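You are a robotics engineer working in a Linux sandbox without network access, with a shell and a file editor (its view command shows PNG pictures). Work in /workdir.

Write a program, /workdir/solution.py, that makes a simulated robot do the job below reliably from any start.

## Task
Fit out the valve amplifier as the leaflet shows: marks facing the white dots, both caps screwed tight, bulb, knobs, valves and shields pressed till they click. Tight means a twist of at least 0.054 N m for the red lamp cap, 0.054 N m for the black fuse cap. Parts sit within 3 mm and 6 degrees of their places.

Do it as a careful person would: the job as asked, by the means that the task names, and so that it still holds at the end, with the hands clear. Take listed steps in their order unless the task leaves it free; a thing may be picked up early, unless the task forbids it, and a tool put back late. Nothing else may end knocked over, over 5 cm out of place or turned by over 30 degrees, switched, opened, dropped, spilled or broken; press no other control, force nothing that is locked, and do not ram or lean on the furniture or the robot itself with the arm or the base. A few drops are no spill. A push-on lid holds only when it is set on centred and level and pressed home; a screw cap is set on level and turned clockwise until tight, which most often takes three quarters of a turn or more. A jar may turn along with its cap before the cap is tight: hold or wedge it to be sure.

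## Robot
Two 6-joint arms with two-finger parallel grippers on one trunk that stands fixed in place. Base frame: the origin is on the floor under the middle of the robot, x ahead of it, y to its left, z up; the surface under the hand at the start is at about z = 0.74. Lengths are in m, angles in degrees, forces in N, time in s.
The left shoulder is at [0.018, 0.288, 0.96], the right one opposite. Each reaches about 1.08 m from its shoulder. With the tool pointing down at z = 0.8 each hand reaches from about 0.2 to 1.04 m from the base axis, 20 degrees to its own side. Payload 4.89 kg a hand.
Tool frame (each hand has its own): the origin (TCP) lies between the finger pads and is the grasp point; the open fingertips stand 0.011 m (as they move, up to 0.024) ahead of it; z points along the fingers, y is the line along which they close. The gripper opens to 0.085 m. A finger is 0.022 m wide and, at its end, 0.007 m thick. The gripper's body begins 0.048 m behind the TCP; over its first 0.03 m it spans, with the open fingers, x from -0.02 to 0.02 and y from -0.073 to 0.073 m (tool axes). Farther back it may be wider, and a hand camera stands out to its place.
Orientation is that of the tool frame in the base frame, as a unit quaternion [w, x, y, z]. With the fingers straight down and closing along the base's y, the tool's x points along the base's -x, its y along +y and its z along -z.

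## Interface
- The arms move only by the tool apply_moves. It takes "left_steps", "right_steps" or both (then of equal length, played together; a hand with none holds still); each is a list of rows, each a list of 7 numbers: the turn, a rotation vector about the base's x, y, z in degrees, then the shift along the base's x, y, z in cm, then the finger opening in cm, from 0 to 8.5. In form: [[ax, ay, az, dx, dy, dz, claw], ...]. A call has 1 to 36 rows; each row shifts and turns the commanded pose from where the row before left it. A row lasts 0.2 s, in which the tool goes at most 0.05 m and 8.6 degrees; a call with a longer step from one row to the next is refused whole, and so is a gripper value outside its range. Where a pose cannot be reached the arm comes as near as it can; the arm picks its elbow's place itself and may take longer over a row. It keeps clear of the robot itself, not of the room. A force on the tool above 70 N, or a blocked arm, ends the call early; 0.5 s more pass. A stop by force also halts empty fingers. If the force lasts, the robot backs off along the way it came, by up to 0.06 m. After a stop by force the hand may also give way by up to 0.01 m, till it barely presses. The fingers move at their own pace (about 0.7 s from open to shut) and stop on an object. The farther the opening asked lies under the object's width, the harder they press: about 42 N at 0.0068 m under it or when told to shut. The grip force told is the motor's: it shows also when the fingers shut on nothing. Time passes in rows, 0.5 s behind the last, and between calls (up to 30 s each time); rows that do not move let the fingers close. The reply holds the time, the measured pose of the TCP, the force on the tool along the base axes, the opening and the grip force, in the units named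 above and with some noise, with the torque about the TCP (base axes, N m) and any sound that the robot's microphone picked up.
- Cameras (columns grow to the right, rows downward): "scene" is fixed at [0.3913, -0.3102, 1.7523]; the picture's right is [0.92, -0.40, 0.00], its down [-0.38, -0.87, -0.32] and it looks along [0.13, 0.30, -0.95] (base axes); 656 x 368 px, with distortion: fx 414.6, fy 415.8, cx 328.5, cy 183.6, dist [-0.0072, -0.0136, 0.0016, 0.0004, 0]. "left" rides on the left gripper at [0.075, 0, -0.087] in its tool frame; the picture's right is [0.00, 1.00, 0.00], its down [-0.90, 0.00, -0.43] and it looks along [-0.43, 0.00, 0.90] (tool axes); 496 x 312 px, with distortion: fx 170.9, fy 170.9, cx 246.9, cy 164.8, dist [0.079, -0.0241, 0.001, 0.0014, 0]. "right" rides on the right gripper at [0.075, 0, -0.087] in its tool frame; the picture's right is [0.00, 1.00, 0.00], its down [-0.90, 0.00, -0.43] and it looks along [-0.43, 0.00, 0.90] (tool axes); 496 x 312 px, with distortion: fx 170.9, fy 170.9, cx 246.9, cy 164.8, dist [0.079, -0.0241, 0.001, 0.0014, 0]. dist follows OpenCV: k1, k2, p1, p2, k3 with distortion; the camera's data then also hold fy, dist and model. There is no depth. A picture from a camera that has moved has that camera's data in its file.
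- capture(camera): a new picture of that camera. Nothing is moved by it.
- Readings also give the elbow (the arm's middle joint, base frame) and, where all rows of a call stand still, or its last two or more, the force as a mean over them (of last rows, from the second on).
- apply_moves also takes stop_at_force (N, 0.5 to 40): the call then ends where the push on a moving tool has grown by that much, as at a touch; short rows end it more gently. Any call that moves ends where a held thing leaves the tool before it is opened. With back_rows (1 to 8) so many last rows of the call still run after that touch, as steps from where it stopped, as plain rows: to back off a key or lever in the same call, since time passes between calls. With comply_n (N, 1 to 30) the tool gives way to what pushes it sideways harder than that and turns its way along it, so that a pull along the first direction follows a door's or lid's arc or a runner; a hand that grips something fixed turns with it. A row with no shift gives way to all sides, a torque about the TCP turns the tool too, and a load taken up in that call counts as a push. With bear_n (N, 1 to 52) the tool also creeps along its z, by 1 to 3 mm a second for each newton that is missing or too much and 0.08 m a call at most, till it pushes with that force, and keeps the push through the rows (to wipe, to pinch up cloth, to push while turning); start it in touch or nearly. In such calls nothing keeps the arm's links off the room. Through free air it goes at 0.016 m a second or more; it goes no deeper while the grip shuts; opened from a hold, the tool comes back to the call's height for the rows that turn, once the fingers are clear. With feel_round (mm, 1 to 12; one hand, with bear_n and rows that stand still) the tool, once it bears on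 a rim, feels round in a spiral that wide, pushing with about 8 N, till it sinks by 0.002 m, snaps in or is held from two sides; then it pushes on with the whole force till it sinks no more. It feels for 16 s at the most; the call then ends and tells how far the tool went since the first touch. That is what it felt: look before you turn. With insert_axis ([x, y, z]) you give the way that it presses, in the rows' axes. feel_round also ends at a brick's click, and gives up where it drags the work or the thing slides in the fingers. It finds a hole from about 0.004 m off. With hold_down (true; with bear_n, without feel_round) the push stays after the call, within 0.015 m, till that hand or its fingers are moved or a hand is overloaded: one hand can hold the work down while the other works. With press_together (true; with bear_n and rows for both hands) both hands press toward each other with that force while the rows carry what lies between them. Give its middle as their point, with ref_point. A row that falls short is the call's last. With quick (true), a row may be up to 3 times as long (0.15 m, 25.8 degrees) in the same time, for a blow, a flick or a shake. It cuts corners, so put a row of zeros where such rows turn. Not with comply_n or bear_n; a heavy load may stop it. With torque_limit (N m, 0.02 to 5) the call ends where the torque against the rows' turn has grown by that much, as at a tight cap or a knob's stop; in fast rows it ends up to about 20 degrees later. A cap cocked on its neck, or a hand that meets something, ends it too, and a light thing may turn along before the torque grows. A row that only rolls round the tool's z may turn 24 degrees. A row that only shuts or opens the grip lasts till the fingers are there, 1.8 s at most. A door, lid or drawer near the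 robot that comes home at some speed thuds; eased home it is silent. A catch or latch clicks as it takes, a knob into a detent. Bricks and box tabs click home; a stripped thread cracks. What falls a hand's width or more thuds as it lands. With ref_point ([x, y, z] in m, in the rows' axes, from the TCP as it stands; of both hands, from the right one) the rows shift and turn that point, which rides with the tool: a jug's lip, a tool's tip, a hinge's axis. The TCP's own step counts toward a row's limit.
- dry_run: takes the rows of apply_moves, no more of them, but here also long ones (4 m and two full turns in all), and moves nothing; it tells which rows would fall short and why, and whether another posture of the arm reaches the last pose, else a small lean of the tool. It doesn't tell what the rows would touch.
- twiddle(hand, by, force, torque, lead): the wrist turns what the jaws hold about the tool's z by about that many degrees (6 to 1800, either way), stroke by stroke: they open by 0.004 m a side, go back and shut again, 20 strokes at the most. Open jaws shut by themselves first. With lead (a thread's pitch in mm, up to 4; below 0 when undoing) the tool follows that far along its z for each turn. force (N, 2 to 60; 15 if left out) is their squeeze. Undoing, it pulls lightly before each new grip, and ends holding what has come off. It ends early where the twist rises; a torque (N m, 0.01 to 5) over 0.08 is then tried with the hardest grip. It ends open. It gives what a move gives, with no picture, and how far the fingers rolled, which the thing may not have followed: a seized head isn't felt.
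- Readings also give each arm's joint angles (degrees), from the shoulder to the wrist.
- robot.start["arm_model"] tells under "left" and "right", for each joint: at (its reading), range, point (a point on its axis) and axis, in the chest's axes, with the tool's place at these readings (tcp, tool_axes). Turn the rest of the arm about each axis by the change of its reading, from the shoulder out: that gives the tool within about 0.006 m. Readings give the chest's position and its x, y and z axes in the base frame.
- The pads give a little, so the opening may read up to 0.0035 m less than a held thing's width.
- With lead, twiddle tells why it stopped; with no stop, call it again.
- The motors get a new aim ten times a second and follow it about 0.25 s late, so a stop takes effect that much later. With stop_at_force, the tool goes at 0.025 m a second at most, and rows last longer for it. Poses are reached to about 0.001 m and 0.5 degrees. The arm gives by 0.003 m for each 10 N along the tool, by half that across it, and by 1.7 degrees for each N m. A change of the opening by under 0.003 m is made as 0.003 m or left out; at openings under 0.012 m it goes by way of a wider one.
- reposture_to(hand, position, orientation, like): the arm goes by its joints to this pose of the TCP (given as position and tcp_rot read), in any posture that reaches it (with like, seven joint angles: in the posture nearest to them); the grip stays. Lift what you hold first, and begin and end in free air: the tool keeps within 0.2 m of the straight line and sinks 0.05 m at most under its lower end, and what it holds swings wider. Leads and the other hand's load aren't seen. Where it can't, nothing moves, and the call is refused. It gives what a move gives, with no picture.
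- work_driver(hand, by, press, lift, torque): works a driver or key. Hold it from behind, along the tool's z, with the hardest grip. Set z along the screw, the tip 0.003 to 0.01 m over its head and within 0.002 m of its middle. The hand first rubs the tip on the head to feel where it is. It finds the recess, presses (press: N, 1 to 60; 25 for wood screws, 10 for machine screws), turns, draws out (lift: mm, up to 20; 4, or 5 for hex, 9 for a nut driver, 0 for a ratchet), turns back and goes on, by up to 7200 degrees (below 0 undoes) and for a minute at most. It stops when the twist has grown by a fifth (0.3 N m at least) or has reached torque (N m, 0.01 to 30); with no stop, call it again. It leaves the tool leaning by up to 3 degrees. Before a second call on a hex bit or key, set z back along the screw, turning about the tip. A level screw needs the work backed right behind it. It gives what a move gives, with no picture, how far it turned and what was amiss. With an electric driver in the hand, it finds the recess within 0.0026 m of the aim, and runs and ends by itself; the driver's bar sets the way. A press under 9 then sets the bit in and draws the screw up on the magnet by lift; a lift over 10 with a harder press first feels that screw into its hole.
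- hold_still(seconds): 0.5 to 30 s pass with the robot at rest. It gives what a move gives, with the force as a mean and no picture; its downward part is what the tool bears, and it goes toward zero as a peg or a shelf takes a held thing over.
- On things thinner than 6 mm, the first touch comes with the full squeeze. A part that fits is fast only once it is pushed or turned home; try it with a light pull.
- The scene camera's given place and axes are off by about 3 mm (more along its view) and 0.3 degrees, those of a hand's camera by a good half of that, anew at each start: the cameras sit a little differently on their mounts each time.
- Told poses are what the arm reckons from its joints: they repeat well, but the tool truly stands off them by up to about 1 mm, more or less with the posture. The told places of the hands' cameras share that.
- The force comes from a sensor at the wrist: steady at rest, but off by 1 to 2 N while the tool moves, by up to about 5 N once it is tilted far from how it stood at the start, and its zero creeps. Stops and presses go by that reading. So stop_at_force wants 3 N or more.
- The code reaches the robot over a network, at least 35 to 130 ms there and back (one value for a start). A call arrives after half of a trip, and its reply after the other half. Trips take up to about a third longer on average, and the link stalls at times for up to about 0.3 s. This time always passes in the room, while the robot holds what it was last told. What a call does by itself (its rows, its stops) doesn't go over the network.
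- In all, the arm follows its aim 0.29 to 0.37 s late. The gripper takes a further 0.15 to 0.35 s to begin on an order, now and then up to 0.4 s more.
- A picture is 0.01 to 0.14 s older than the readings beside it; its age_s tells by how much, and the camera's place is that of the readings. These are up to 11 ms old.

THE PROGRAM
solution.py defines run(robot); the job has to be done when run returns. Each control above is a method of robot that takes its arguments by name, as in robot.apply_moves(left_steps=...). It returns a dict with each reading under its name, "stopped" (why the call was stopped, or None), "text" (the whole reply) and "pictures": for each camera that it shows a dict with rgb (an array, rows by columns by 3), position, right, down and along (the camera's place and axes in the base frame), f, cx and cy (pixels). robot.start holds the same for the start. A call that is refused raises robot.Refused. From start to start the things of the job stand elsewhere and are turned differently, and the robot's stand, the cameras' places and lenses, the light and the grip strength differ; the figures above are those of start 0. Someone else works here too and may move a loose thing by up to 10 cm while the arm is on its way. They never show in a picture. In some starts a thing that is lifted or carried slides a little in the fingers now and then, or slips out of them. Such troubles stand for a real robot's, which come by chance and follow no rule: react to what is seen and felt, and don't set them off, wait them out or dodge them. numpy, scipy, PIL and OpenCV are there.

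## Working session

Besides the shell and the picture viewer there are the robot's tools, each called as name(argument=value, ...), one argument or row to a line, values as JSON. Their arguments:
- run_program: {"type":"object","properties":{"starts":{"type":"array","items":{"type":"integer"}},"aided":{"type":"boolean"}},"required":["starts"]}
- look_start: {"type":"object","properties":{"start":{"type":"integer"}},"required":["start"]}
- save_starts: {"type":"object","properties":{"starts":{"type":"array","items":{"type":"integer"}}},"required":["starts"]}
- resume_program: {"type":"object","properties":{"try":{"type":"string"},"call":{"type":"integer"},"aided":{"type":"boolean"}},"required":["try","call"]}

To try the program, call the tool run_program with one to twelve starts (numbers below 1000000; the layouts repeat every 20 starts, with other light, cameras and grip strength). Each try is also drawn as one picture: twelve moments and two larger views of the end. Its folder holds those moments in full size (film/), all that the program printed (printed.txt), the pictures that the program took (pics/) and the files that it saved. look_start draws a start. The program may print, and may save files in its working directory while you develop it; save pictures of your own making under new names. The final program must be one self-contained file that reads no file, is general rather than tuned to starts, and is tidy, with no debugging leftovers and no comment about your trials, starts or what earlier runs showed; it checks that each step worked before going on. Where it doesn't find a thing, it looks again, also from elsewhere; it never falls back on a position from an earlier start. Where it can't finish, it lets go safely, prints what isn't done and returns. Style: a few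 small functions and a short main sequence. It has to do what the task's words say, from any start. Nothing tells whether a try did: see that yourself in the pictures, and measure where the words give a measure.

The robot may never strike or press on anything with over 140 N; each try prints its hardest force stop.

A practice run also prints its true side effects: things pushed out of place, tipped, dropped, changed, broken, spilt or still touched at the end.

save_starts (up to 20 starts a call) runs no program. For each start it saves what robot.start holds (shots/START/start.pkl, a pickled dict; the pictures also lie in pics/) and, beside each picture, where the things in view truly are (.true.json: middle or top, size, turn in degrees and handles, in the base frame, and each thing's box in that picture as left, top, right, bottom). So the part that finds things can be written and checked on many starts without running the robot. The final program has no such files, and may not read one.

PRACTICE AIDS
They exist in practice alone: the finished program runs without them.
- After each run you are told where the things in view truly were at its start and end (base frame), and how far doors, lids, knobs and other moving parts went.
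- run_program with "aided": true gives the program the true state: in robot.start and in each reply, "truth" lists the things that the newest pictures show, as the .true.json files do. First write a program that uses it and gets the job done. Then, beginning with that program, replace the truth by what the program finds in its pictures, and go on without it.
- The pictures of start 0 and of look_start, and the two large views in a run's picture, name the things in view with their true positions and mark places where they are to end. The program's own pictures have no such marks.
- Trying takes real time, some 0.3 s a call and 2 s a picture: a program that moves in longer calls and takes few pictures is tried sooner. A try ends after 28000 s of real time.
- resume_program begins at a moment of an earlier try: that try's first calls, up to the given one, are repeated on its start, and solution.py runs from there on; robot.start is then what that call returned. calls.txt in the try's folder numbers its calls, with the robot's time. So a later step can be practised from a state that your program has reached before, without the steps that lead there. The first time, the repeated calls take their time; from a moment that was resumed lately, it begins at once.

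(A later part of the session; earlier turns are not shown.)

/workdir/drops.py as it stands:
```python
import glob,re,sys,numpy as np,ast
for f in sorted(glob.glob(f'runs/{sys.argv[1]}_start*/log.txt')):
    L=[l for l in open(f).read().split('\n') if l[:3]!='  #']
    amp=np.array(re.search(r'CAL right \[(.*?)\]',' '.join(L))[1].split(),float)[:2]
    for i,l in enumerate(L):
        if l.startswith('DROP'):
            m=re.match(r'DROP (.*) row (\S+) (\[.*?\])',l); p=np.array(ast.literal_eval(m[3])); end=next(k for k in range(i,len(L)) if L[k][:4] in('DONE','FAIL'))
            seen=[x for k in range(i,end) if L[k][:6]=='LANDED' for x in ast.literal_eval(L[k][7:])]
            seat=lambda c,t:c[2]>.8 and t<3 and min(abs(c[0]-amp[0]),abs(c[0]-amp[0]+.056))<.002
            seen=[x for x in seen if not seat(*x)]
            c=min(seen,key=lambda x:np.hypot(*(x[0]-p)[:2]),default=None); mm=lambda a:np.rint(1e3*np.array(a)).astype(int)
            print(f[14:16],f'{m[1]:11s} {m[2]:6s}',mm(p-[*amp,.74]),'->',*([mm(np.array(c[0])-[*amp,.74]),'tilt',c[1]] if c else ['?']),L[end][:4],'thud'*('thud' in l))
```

```bash
cd /workdir && ls && python drops.py 037
```

```text
__pycache__
ba0.py
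c1.py
c2.py
c3.py
cams0.pkl
d1.py
d2.py
d3.py
d4.py
d5.py
d6.py
data
dev.py
drops.py
e1.py
e2.py
e3.py
e4.py
e5.py
ed.py
geo.py
he0_left.npy
ins.py
lab.py
lab2.py
lg.sh
mc.py
mc2.py
mk.sh
mont.py
off.py
old_bench.py
old_parts.py
pics
rack_exp.py
runs
sets.py
shots
slips.py
sol.py
sol_v1.py
sol_v2.py
sol_v3.py
solution.py
src
src_ctx5
src_ctx6
src_ctx7
src_ctx8a
src_ctx8b
st.py
st2.py
start0
summ.py
sv.py
t1.py
t10.py
t11.py
t12.py
t13.py
t14.py
t15.py
t16.py
t17.py
t18.py
t19.py
t2.py
t20.py
t21.py
t22.py
t3.py
t4.py
t5.py
t6.py
t7.py
t8.py
t9.py
tp.py
tp2.py
tp3.py
tp4.py
up.py
up_exp.py
v
w1.py
w2.py
w3.py
wrap.py
30 bulb        11/33  [-139   25  111] -> [-192   74    5] tilt 87 DONE 
30 fuse cap    11/29  [-131 -163  132] -> ? DONE thud
30 lamp cap    6/36   [-146  -55   65] -> ? DONE 
30 cream knob  7/15   [-104  -58  118] -> [-117   19    9] tilt 0 DONE 
30 small valve 8/29   [-120  -15  135] -> [-153   34   11] tilt 90 DONE thud
30 shield      11/26  [-123  -27  177] -> [-180   66   15] tilt 90 DONE 
30 shield      11/26  [-96 -11 178] -> [-180   66   15] tilt 90 DONE thud
30 rectifier   6/17   [-160   65   69] -> [-158  138   17] tilt 90 DONE 
30 power valve 4/22   [-181   16  166] -> [-193   22   16] tilt 92 DONE thud
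30 power valve 7/18   [-155  122   73] -> [ -8924   2144 -60731] tilt 71 FAIL 
30 fuse        1/10   [ -99 -184  128] -> [ -99 -183   21] tilt 0 DONE 
30 fuse cap    4/20   [-147 -237  131] -> ? DONE thud
30 cream knob  1/21   [-141  -55  111] -> [-132  -50    9] tilt 0 DONE 
30 black knob  8/25   [ -53 -155  133] -> [ -70 -235   11] tilt 99 DONE thud
30 black knob  11/22  [-91 -42 120] -> [-113  -26   11] tilt 99 FAIL 
30 small valve 15/36  [-101  232   70] -> [-94 251  29] tilt 89 DONE 
30 shield      8/26   [-97 111 177] -> [-373   82 -726] tilt 90 DONE thud
30 fuse        8/11   [ -56 -129  138] -> [ -43 -153   16] tilt 0 FAIL 
30 cream knob  11/20  [ -1 127 148] -> [ 56 127  59] tilt 0 DONE 
30 cream knob  2/19   [ -11 -277  129] -> [ -33 -334   11] tilt 99 FAIL 
30 black knob  7/16   [-116   -3  116] -> [-167  -41    9] tilt 0 DONE 
30 small valve 4/26   [ -4 248 109] -> [100 360  11] tilt 90 DONE 
30 shield      5/31   [ -86 -281  180] -> [-103 -291   15] tilt 90 DONE thud
30 shield      14/18  [-154   -6   64] -> [-115  -30   15] tilt 90 DONE 
30 shield      4/28   [  60 -258  123] -> [ 140 -299   15] tilt 90 DONE 
30 rectifier   11/26  [-94 -41 172] -> [ -8894   4172 -60740] tilt 90 FAIL thud
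30 power valve 15/23  [-52  14 158] -> [-177   -3   16] tilt 92 DONE 
30 bulb        15/29  [ -60 -108  157] -> [ 34 -24  55] tilt 87 FAIL thud
30 fuse cap    11/32  [-109 -244  142] -> ? DONE thud
30 cream knob  2/26   [-103 -236  140] -> [-100 -236    9] tilt 0 DONE 
30 cream knob  5/16   [-132 -133  114] -> [-184 -200    9] tilt 0 DONE 
30 small valve 11/36  [ 56 177 140] -> [158 181  11] tilt 90 DONE thud
30 small valve 10/34  [103 151 171] -> [131 105  11] tilt 90 DONE thud
30 shield      5/36   [-182  -93  172] -> [-117  -99   15] tilt 90 DONE thud
30 shield      6/26   [-71  38 178] -> [-27  88  64] tilt 90 FAIL 
30 power valve 5/30   [-154   22  155] -> [-149    9   16] tilt 92 DONE thud
31 bulb        4/33   [-173   29  109] -> [-127   -6 -735] tilt 87 FAIL thud
31 fuse cap    3/32   [ 160 -161  154] -> ? DONE 
31 cream knob  9/30   [-129 -215  121] -> [-142 -245    9] tilt 0 DONE thud
31 black knob  6/24   [-108  -78  114] -> [-122 -107    9] tilt 0 DONE 
31 black knob  10/21  [ 31 -53 160] -> [123   1  11] tilt 99 DONE thud
31 small valve 9/29   [-118   54  135] -> [-149  110   11] tilt 90 DONE thud
31 shield      10/23  [-109   29  174] -> [-208  -49   15] tilt 90 DONE thud
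31 shield      9/27   [-99  -2 179] -> [-155   63   15] tilt 90 DONE thud
31 shield      9/22   [-134    9  176] -> [-128   55   15] tilt 90 DONE thud
31 rectifier   10/31  [102 149 196] -> [124 190  17] tilt 90 DONE thud
31 power valve 13/19  [-157   14   81] -> [-145   57   16] tilt 92 DONE 
31 fuse        1/13   [ -24 -260  129] -> [ -24 -259   21] tilt 0 DONE 
31 lamp cap    8/27   [  56 -262  144] -> [ 103 -280   10] tilt 94 DONE thud
31 cream knob  11/27  [-63 168 123] -> [-68 223  28] tilt 0 FAIL 
31 black knob  15/22  [-73  49 119] -> [-100  -15    9] tilt 0 DONE thud
31 black knob  11/26  [-137 -126  117] -> [-153 -204    9] tilt 180 DONE 
31 black knob  2/30   [-155   45   56] -> [-157   39    9] tilt 180 FAIL 
31 small valve 5/21   [-135  193  136] -> [129 156  10] tilt 90 DONE thud
31 shield      13/27  [-96  41 180] -> [-143  132   15] tilt 90 DONE thud
31 rectifier   15/36  [-158  176   63] -> [-172  208   17] tilt 90 DONE 
31 lamp cap    6/29   [-126 -186  149] -> [-176 -237   10] tilt 95 DONE thud
31 black knob  2/11   [-115   21  113] -> [-138   -5    9] tilt 180 DONE 
31 small valve 6/7    [-152   -2   62] -> [-228   -6   11] tilt 90 DONE 
31 small valve 8/9    [-154    0   65] -> [-223  148   11] tilt 90 DONE 
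31 small valve 3/20   [-194  147  134] -> [ -8880   -853 -60751] tilt 125 FAIL 
31 shield      2/25   [  83 -214  155] -> [  62 -218   15] tilt 90 DONE 
31 rectifier   13/29  [-51 113 148] -> [ 16 198  35] tilt 90 DONE 
31 bulb        12/23  [-103 -135  114] -> [-105 -110    5] tilt 87 DONE 
31 fuse cap    4/33   [-159    7  128] -> ? FAIL thud
31 cream knob  9/33   [  49 -138  161] -> [  68 -170    9] tilt 0 DONE thud
31 cream knob  2/30   [  69 -192  145] -> [  57 -173    9] tilt 0 DONE 
31 small valve 6/25   [-165  131  136] -> [-202  195   11] tilt 90 DONE thud
31 small valve 14/36  [-166  162   60] -> [-174  168   11] tilt 90 DONE 
31 shield      7/34   [-148  -28  175] -> [ -66 -215   15] tilt 90 DONE thud
31 shield      3/36   [-169   -2  171] -> [-116  -11   14] tilt 90 DONE 
31 rectifier   3/35   [135  51 152] -> [113  54  16] tilt 90 DONE 
31 power valve 3/26   [-155   -7  155] -> [-153  -20   16] tilt 92 DONE 
```

```bash
cd /workdir && cat mk.sh wrap.py && cat src/1_base.py src/2_parts.py
```

```text
#!/bin/bash
cat /workdir/src/[0-9]*.py > /workdir/sol.py
import sys; sys.path.insert(0,'/workdir')
import dev, sol
def run(robot):
    sol.run(dev.instrument(sol,robot))
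"""Fits out the valve amplifier as its leaflet shows.

Lengths are in metres and angles in degrees. Places on the amplifier are given as (u, v): u runs
from its row of sockets to the back, v to the left. A part's own lengths run from its foot, the
end that goes into or onto the amplifier, to its head.
"""
from functools import lru_cache
from itertools import product
from typing import Callable, NamedTuple

import cv2
import numpy as np
from scipy.ndimage import grey_dilation
from scipy.optimize import LinearConstraint, least_squares, milp
from scipy.spatial.transform import Rotation

TABLE = 0.74
DECK = TABLE + 0.0503
UP = np.array([0.0, 0.0, 1.0])
WIDE = 0.085
DOTS = [(-0.0373, 0.126 - 0.042 * i) for i in range(5)] + [(-0.0234, v) for v in (-0.02, -0.071, -0.124)]


class Trouble(Exception):
    """A step did not work."""


# ---------------------------------------------------------------- geometry

def wrap(angle):
    return (angle + 180) % 360 - 180


def level(angle):
    """The level unit vector of a heading."""
    angle = np.radians(angle)
    return np.stack([np.cos(angle), np.sin(angle), np.zeros_like(angle)], -1)


def heading(vector):
    return np.degrees(np.arctan2(vector[..., 1], vector[..., 0]))


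def at_height(places, z):
    return np.concatenate([places, np.full_like(places[..., :1], z)], -1)


def grid(*axes):
    return np.stack(np.meshgrid(*axes, indexing="ij"), -1)


def disc(radius):
    return cv2.getStructuringElement(cv2.MORPH_ELLIPSE, (2 * round(radius) + 1,) * 2)


def peak(image):
    return np.unravel_index(image.argmax(), image.shape)


class Pose(NamedTuple):
    """Zero yaw has the camera toward the robot. Tilt points the fingers to its side, lean lifts one finger."""
    at: np.ndarray
    yaw: float = 0.0
    tilt: float = 0.0
    lean: float = 0.0

    @property
    def axes(self):
        angles = np.stack([self.yaw, self.lean, self.tilt], -1)
        return Rotation.from_euler("ZXY", angles, degrees=True).as_matrix() * [-1, 1, -1]

    def carrying(self, point):
        """The pose that has a point of the tool where this one has its grasp point."""
        return self._replace(at=self.at - self.axes @ point)

    def raised(self, by):
        return self._replace(at=self.at + by * UP)


def fingertip(opening):
    """How far the fingertips stand ahead of the grasp point."""
    return np.sqrt(0.0575 ** 2 - (opening / 2 - 0.0057) ** 2) - 0.033


@lru_cache(maxsize=64)
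def gripper_boxes(opening):
    """The gripper as boxes of surface points in the tool frame, the fingers' four first."""
    y, z = opening / 2, fingertip(opening)
    pairs = [(0.011, y, y + 0.008, z - 0.014, z), (0.011, y, y + 0.012, z - 0.04, z - 0.014),
             (0.014, y, y + 0.031, z - 0.06, z - 0.04), (0.02, y, max(y + 0.031, 0.06), -0.07, z - 0.06)]
    boxes = [(-x, x, side * a, side * b, c, d) for x, a, b, c, d in pairs for side in (1, -1)]
    boxes += [(-0.02, 0.02, -0.073, 0.073, -0.1, -0.055), (-0.038, 0.038, -0.04, 0.04, -0.15, -0.085),
              (-0.055, -0.03, -0.03, 0.03, -0.126, -0.084), (0.03, 0.098, -0.025, 0.025, -0.13, -0.085)]
    result = []
    for i, box in enumerate(boxes):
        spans = zip(box[::2], box[1::2])
        points = grid(*[np.linspace(a, b, 2 + int(abs(b - a) / (0.005 if i < 6 else 0.01))) for a, b in spans])
        skin = np.ones(points.shape[:3], bool)
        skin[1:-1, 1:-1, 1:-1] = False
        result.append(points[skin])
    return result


# ---------------------------------------------------------------- pictures

def camera_axes(picture):
    return Rotation.from_matrix(np.transpose([picture[name] for name in ("right", "down", "along")]))


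class View:
    """A hand camera's picture. The mount is the camera's offset from the grasp point and its turn, in its told axes."""

    def __init__(self, picture, pose, opening, mount, arm):
        self.picture, self.pose, self.opening, self.arm = picture, pose, opening, arm
        self.rgb = np.asarray(picture["rgb"], np.float32)[..., :3]
        self.free = np.ones(self.rgb.shape[:2], np.float32)
        self.remount(mount)
        self.hide(pose.at + box @ pose.axes.T for box in gripper_boxes(round(opening, 3))[:9])

    def hide(self, solids):
        for points in solids:
            outline = cv2.convexHull(self.project(points).astype(np.int32))
            cv2.fillConvexPoly(self.free, outline, 0)
            cv2.polylines(self.free, [outline], True, 0, 2)

    def remount(self, mount):
        told = camera_axes(self.picture)
        self.at = self.pose.at + told.apply(mount[:3])
        self.axes = (told * Rotation.from_rotvec(mount[3:])).as_matrix()

    def project(self, points):
        lens = self.picture
        local = (points - self.at) @ self.axes
        x, y = np.moveaxis(local[..., :2] / np.maximum(local[..., 2:], 1e-3), -1, 0).clip(-3, 3)
        k1, k2, p1, p2 = lens["dist"][:4]
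        r2 = np.minimum(x * x + y * y, 3.2)
        radial = 1 + k1 * r2 + k2 * r2 * r2
        return np.stack([lens["f"] * (x * radial + 2 * p1 * x * y + p2 * (r2 + 2 * x * x)) + lens["cx"],
                         lens["fy"] * (y * radial + 2 * p2 * x * y + p1 * (r2 + 2 * y * y)) + lens["cy"]], -1)

    def sample(self, points, *images):
        """What each image holds where a 2-D array of points shows."""
        pixels = self.project(points).astype(np.float32)
        return [cv2.remap(image, pixels, None, cv2.INTER_LINEAR) for image in images]


# ---------------------------------------------------------------- arms

class Arm:
    def __init__(self, robot, side):
        self.robot, self.side, self.reply = robot, side, robot.start
        self.sign = 1 if side == "left" else -1
        self.base = np.array([0.06, 0.42 * self.sign, 0.96])
        self.home = Pose(np.array([0.28, 0.82 * self.sign, 1.05]))
        self.opening = WIDE
        picture = robot.start["pictures"][side]
        self.mount = np.append(camera_axes(picture).inv().apply(picture["position"] - self.pose.at), np.zeros(3))
        self.amp = None
        self.barred = [(self.base * [1, -1, 1], 0.36)]
        self.held = None
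        self.clicked = False

    @property
    def axes(self):
        return Rotation.from_quat(np.roll(self.reply[self.side + "_tcp_rot"], -1)).as_matrix()

    @property
    def pose(self):
        yaw, lean, tilt = Rotation.from_matrix(self.axes * [-1, 1, -1]).as_euler("ZXY", degrees=True)
        return Pose(np.array(self.reply[self.side + "_position"]), yaw, tilt, lean)

    @property
    def width(self):
        return self.reply[self.side + "_gripper_width"]

    @property
    def tips(self):
        """The height of the fingertips' lowest corner."""
        return self.pose.at[2] + fingertip(self.width) * self.axes[2, 2] - 0.011 * abs(self.axes[2, 0])

    @property
    def holds(self):
        """Whether the part that was taken up is between the fingers."""
        held = self.held
        return bool(held) and held.width - 0.003 < self.width < max(held.width, 2 * held.part.kind.radius) + 0.003

    def bearing(self, pose):
        """The heading of the plane in which the arm's links move."""
        wrist = pose.at - 0.2418 * pose.axes[..., 2] - self.base
        offset = np.arcsin(np.minimum(0.134 / np.hypot(wrist[..., 0], wrist[..., 1]), 1))
        return heading(wrist) + self.sign * np.degrees(offset)

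    def links(self, poses):
        """Points along the middle of forearm and wrist for an array of poses, and which are in reach."""
        axes, bearing = poses.axes, self.bearing(poses)
        ahead, left = level(bearing), level(bearing + 90)
        wrist = poses.at - 0.2418 * axes[..., 2]
        link = np.cross(axes[..., 2], left)
        link /= np.linalg.norm(link, axis=-1, keepdims=True)
        knee = wrist - 0.1 * link
        out, rise = ((knee - self.base) * ahead).sum(-1), knee[:, 2] - self.base[2]
        span = np.hypot(out, rise)
        slope = np.arctan2(rise, out) + np.arccos(np.clip((span ** 2 + 0.027) / (0.85 * span), -1, 1))
        elbow = self.base + 0.425 * (np.cos(slope)[:, None] * ahead + np.sin(slope)[:, None] * UP)
        chain = [elbow, knee + 0.127 * self.sign * left, knee, wrist, wrist + 0.07 * axes[..., 2]]
        points = [a + t * (b - a) for a, b in zip(chain, chain[1:]) for t in np.linspace(0, 1, 6)]
        wound_up = (axes[..., 0] * link).sum(-1) > np.cos(np.radians(9))
        barred = np.any([np.linalg.norm(wrist - centre, axis=-1) < radius for centre, radius in self.barred], 0)
        return np.stack(points, 1), (0.25 < span) & (span < 0.79) & (self.sign * wrist[:, 1] > -0.28) & ~wound_up & ~barred

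    def winding(self, pose):
        """A pose's yaw, counted the way round that the wrist can turn to it."""
        return self.bearing(pose) + wrap(pose.yaw - self.bearing(pose))

    def between(self, start, end, step=0.04):
        """Poses a row apart on the straight way."""
        first, last = self.winding(start), self.winding(end)
        turn = np.hypot(last - first, end.tilt - start.tilt) + abs(end.lean - start.lean)
        count = 1 + int(max(turn / 7.5, np.linalg.norm(end.at - start.at) / step))
        return Pose(*(np.linspace(a, b, count + 1) for a, b in zip(start._replace(yaw=first), end._replace(yaw=last))))

    def call(self, control, **arguments):
        self.reply = {**self.reply, **getattr(self.robot, control)(**arguments)}
        self.clicked = self.clicked or "snap" in self.reply["text"]
        return self.reply

    def rows(self, rows, **options):
        """Plays rows of turn and shift. Tells whether they were stopped."""
        rows = [[*map(float, row[:3]), *(100 * float(x) for x in row[3:]), 100 * float(self.opening)] for row in rows]
        for i in range(0, len(rows), 36):
            if self.call("apply_moves", **{self.side + "_steps": rows[i:i + 36]}, **options)["stopped"]:
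                return True
        return False

    def move(self, *poses, step=0.04, **options):
        rows, start, axes = [], self.pose, self.axes
        for end in poses:
            way = self.between(start, end, step)
            frames = Rotation.from_matrix([axes, *way.axes[1:]])
            turns = (frames[1:] * frames[:-1].inv()).as_rotvec(degrees=True)
            rows += [*np.hstack([turns, np.diff(way.at, axis=0)]), np.zeros(6)]
            start, axes = end, end.axes
        return self.rows(rows[:-1], **options)

    def settle(self, pose):
        """Takes out what the joints fall short by. Where that is much, the wrist keeps away from then on."""
        for _ in range(4):
            miss = pose.at - self.pose.at
            if np.linalg.norm(miss) > 0.005:
                self.barred.append((pose.at - 0.2418 * pose.axes[:, 2], 0.04))
                raise Trouble("the arm does not get there")
            if np.linalg.norm(miss) > 0.0005:
                self.rows([[0, 0, 0, *(0.6 * miss)]])

    def turn_to(self, yaw):
        """Turns the upright hand on the spot, as far toward a yaw as the wrist goes."""
        bearing = self.bearing(self.pose)
        angle = bearing + np.clip(wrap(yaw - bearing), -160, 160) - self.winding(self.pose)
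        count = 1 + int(abs(angle) / 7.5)
        self.rows([[0, 0, angle / count, 0, 0, 0]] * count)

    def lower(self, depth, force=4):
        """Goes straight down till it touches. Tells whether it did."""
        return self.rows([[0, 0, 0, 0, 0, -0.001]] * max(1, round(depth / 0.001)), stop_at_force=force)

    def bear(self, force, **options):
        """Presses straight down."""
        self.rows(np.zeros((5, 6)), bear_n=force, insert_axis=[0, 0, -1], **options)

    def grip(self, opening):
        self.opening = float(np.clip(opening, 0, WIDE))
        self.rows(np.zeros((2, 6)))

    def look(self):
        picture = self.call("capture", camera=self.side)["pictures"][self.side]
        return View(picture, self.pose, self.width, self.mount, self)


# ---------------------------------------------------------------- the parts

# Tones against the mat: brightness in the middle and at the edge, redness, blueness, and glints.
BLACK = (-0.52, -1.1, 0.03, -0.01, 0.05)
GLASS = (-0.56, -0.5, 0, -0.02, 0.1)
PINS = (-0.55, -0.1, 0.03, -0.05, 0.2)
GETTER = (-0.05, -0.23, 0.05, -0.01, 0.14)
STEEL = (0.62, -0.25, 0.02, 0, 0.02)
BRICK = (-0.2, -0.62, 0.77, -0.14, 0.04)
RED = (-0.4, -0.6, 1.1, -0.03, 0.05)
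CREAM = (0.54, 0.1, 0.06, -0.14, 0.05)
WHITE = (0.55, 0.25, 0.03, -0.06, 0.06)
BRASS = (-0.2, -0.3, 0.15, -0.46, 0.13)
SLIM = (0.1, 0, 0.02, -0.06, 0.25)
TONE_WEIGHTS = np.float32([1, 1.5, 1.5, 2.5])

# Brightness of the upper end of a standing valve and of both ends of a shield, at shares of their radius.
SHARES = (0, 0.3, 0.6, 0.85, 1, 1.13)
DOME = (0.78, 0.53, 0.2, -0.1, -0.13, -0.06)
WASHER = (-1.2, -1, 0.7, 0.7, 0.25, -0.07)
RIM = (np.nan, np.nan, -0.1, -0.15, 0.5, -0.05)


class Kind(NamedTuple):
    """A kind of part. Its bands are (end, radius, tone) in mm from the foot.

    At rest on the mat its middle is at a height and its axis has a pitch. The fingers find it so
    wide, and their tips go to the hold, a length from the foot.
    """
    name: str
    height: float
    pitch: float
    width: float
    hold: float
    bands: tuple

    @property
    def length(self):
        return self.bands[-1][0] / 1000

    @property
    def radius(self):
        return max(band[1] for band in self.bands) / 1000


FUSE = Kind("fuse", 0.003, 0, 0.0062, 0.02, ((32, 3, SLIM),))
BULB = Kind("bulb", 0.0051, 3, 0.0105, 0.0105, ((13, 4.5, BRASS), (27, 5.5, WHITE)))
FUSE_CAP = Kind("fuse cap", 0.0094, 0, 0.0197, 0.0115, ((23, 9.5, BLACK),))
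LAMP_CAP = Kind("lamp cap", 0.0103, -4, 0.0195, 0.017, ((10, 11, STEEL), (29, 10, RED)))
CREAM_KNOB = Kind("cream knob", 0.009, 90, 0.0183, 0.006, ((3.5, 12.7, CREAM), (18, 9.6, CREAM)))
BLACK_KNOB = Kind("black knob", 0.009, 90, 0.0183, 0.006, ((3.5, 12.7, BLACK), (18, 9.6, BLACK)))
SMALL = Kind("small valve", 0.0104, 0, 0.021, 0.027, ((8.5, 7, PINS), (45.5, 10.4, GLASS), (53, 6.5, GETTER)))
SHIELD = Kind("shield", 0.0145, 0, 0.0283, 0.034, ((59, 14.3, STEEL),))
RECTIFIER = Kind("rectifier", 0.0164, 0, 0.0324, 0.056,
                 ((7.5, 10, PINS), (34, 16, BRICK), (83, 16.3, GLASS), (93, 9.5, GETTER)))
POWER = Kind("power valve", 0.0156, -2, 0.0283, 0.052,
             ((10, 10, PINS), (36, 16, BLACK), (73, 14.2, GLASS), (81, 9, GETTER)))
KNOBS = (CREAM_KNOB, BLACK_KNOB)
TOPPLED_PITCHES = ((FUSE_CAP, 90), (LAMP_CAP, 90), (CREAM_KNOB, -9), (CREAM_KNOB, -90), (BLACK_KNOB, -9))


class Part(NamedTuple):
    """The heading is that from foot to head; of an upright knob, that of its mark."""
    kind: Kind
    middle: np.ndarray
    heading: float
    pitch: float
    fit: float = 1.0

    @property
    def axis(self):
        return np.cos(np.radians(self.pitch)) * level(self.heading) + np.sin(np.radians(self.pitch)) * UP

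    @property
    def stands(self):
        """Whether it is a long part on its end."""
        return abs(self.pitch) == 90 and self.kind.length > 0.03

    @property
    def in_wood(self):
        """Whether it stands in the fuse's block or in the rack."""
        return self.stands and self.middle[2] > TABLE + self.kind.length / 2 + 0.003

    @property
    def toppled(self):
        return self.pitch != self.kind.pitch and not self.in_wood

    @property
    def on_deck(self):
        return self.middle[2] > DECK + 0.002 and not self.in_wood

    def point(self, length):
        return self.middle + np.multiply.outer(length - self.kind.length / 2, self.axis)

    def solids(self):
        """Points round both ends of each band."""
        side = level(self.heading + 90)
        ring = level(np.arange(0, 360, 30))[:, :2] @ [side, np.cross(self.axis, side)]
        starts = [0, *(band[0] for band in self.kind.bands)]
        return [np.concatenate([self.point(length / 1000) + radius / 1000 * ring for length in (start, end)])
                for start, (end, radius, _) in zip(starts, self.kind.bands)]

    def distance(self, point):
        return np.hypot(*(self.middle - point)[:2])

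    def overlaps(self, other, scale=0.72):
        spines = [part.point(np.linspace(part.kind.radius, part.kind.length - part.kind.radius, 12))[:, :2]
                  for part in (self, other)]
        return np.linalg.norm(spines[0][:, None] - spines[1], axis=-1).min() < scale * (self.kind.radius + other.kind.radius)


def at_rest(kind, place, angle, pitch, fit=1.0):
    height = kind.height if pitch == kind.pitch else kind.length / 2 if abs(pitch) == 90 else 0.011
    return Part(kind, at_height(place[:2], TABLE + height), angle, pitch, fit)


@lru_cache(maxsize=400)
def pattern(kind, pitch, angle, step):
    """A part as it looks from above with its shadow, and the weight of each point."""
    size = int((np.hypot(kind.length / 2, kind.radius) + 0.006) / step)
    offsets = 1000 * step * grid(*[np.arange(-size, size + 1)] * 2)
    along, across = offsets @ level(angle)[:2] + 500 * kind.length, np.abs(offsets @ level(angle + 90)[:2])
    bands, upright = kind.bands, abs(pitch) == 90
    if upright:
        ring = 8 * (pitch < 0)
        bands = [(1000 * kind.length, 1000 * kind.radius - ring + (pitch < 0), bands[-1][2])]
        along, across = 500 * kind.length, np.abs(np.linalg.norm(offsets, axis=-1) - ring)
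    tone, cover, gloss, gap, start = 0, 0, 0, np.inf, 0
    for end, radius, (middle, edge, *colour) in bands:
        inside = np.minimum(np.minimum(along - start, end - along), radius - across)
        share, outward = (inside / 3 + 0.5).clip(0, 1), np.minimum(across / radius, 1) ** 2
        tone = tone + share[..., None] * np.stack(np.broadcast_arrays(middle + (edge - middle) * outward, *colour), -1)
        cover, gloss, gap, start = cover + share, gloss + share * (1 - outward), np.minimum(gap, -inside), end
    tone[..., 0] -= (1 - cover) * (0.12 if upright else 0.35) * np.exp(-gap.clip(0) / 5)
    weight = ((7 - gap) / 4).clip(0, 1) * ((1 - 1.5 * gloss).clip(0.05) if upright and kind is BLACK_KNOB else 1)
    return (tone * TONE_WEIGHTS).astype(np.float32), (weight / weight.sum()).astype(np.float32)


def match(tones, kind, pitch, angles, step):
    """For each point of a picture from above, how well a part fits there (1 at best), and its best heading."""
    def mean(image, weight):
        return cv2.filter2D(image, -1, weight, borderType=cv2.BORDER_CONSTANT)

    tones, angles, fits = tones * TONE_WEIGHTS, angles[:1] if abs(pitch) == 90 else angles, []
    layers, power = cv2.split(tones), (tones ** 2).sum(-1)
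    for angle in angles:
        tone, weight = pattern(kind, pitch, angle, step)
        light, own = mean(layers[0], weight), (tone[..., 0] * weight).sum()
        shared = sum(mean(layer, weight * tone[..., i]) for i, layer in enumerate(layers)) - 0.8 * light * own
        total = mean(power, weight) + (tone ** 2 * weight[..., None]).sum() - 0.8 * (light ** 2 + own ** 2)
        fits.append(2 * shared / total)
    return np.max(fits, 0), angles[np.argmax(fits, 0)]


def assign(candidates, kinds):
    """The candidates that fit best, none on top of another and no more of a kind than is in the list."""
    if not candidates:
        return []
    each = np.eye(len(candidates))
    clashes = [each[i] + each[j] for i, a in enumerate(candidates) for j, b in enumerate(candidates[:i])
               if a.distance(b.middle) < 0.09 and a.overlaps(b)]
    same_kind = [[other.kind is part.kind for other in candidates] for part in candidates]
    limits = [1] * len(clashes) + [kinds.count(part.kind) for part in candidates]
    gains = np.array([np.log(0.4 / (1 - part.fit)) * part.kind.length * part.kind.radius for part in candidates])
    chosen = milp(-1e6 * gains, integrality=1, bounds=(0, 1),
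                  constraints=LinearConstraint(np.array(clashes + same_kind, float), ub=limits)).x
    return [part for part, taken in zip(candidates, chosen) if taken > 0.5]


def find_mark(view, knob):
    """The heading of the line on a knob's top, if there is one. It may run a little beside the middle."""
    angles, aside, out = np.arange(0, 360, 2.0), np.linspace(-0.003, 0.003, 25), np.linspace(0.001, 0.0085, 12)
    points = (knob.point(knob.kind.length) + level(angles + 90)[:, None, None] * aside[:, None, None]
              + level(angles)[:, None, None] * out[:, None])
    light, = view.sample(points.reshape(len(angles), -1, 3), np.log(view.rgb.mean(-1) + 12))
    light = light.reshape(points.shape[:3]) * (1 if knob.kind is BLACK_KNOB else -1)
    ridge = (light[:, 7:-7] - np.maximum(light[:, :-14], light[:, 14:])).mean(-1).max(-1)
    return heading((ridge - 0.8 * ridge.max()).clip(0) @ level(angles)) if ridge.max() > 0.2 else None


def like_getter(view, valve, end):
    """How much an end of a small valve looks like its smooth purple head rather than its row of pins."""
    points = valve.middle + end * np.linspace(0.018, 0.026, 17)[:, None] * valve.axis
    tone, = view.sample(points + np.linspace(-0.008, 0.008, 33)[:, None, None] * level(valve.heading + 90), np.log(view.rgb + 12))
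    light = tone.mean((1, 2))
    return (tone[6:-6] @ [1, -2, 1]).mean() - 0.15 * np.abs(light[4:-4] - (light[:-8] + light[8:]) / 2).mean()
```

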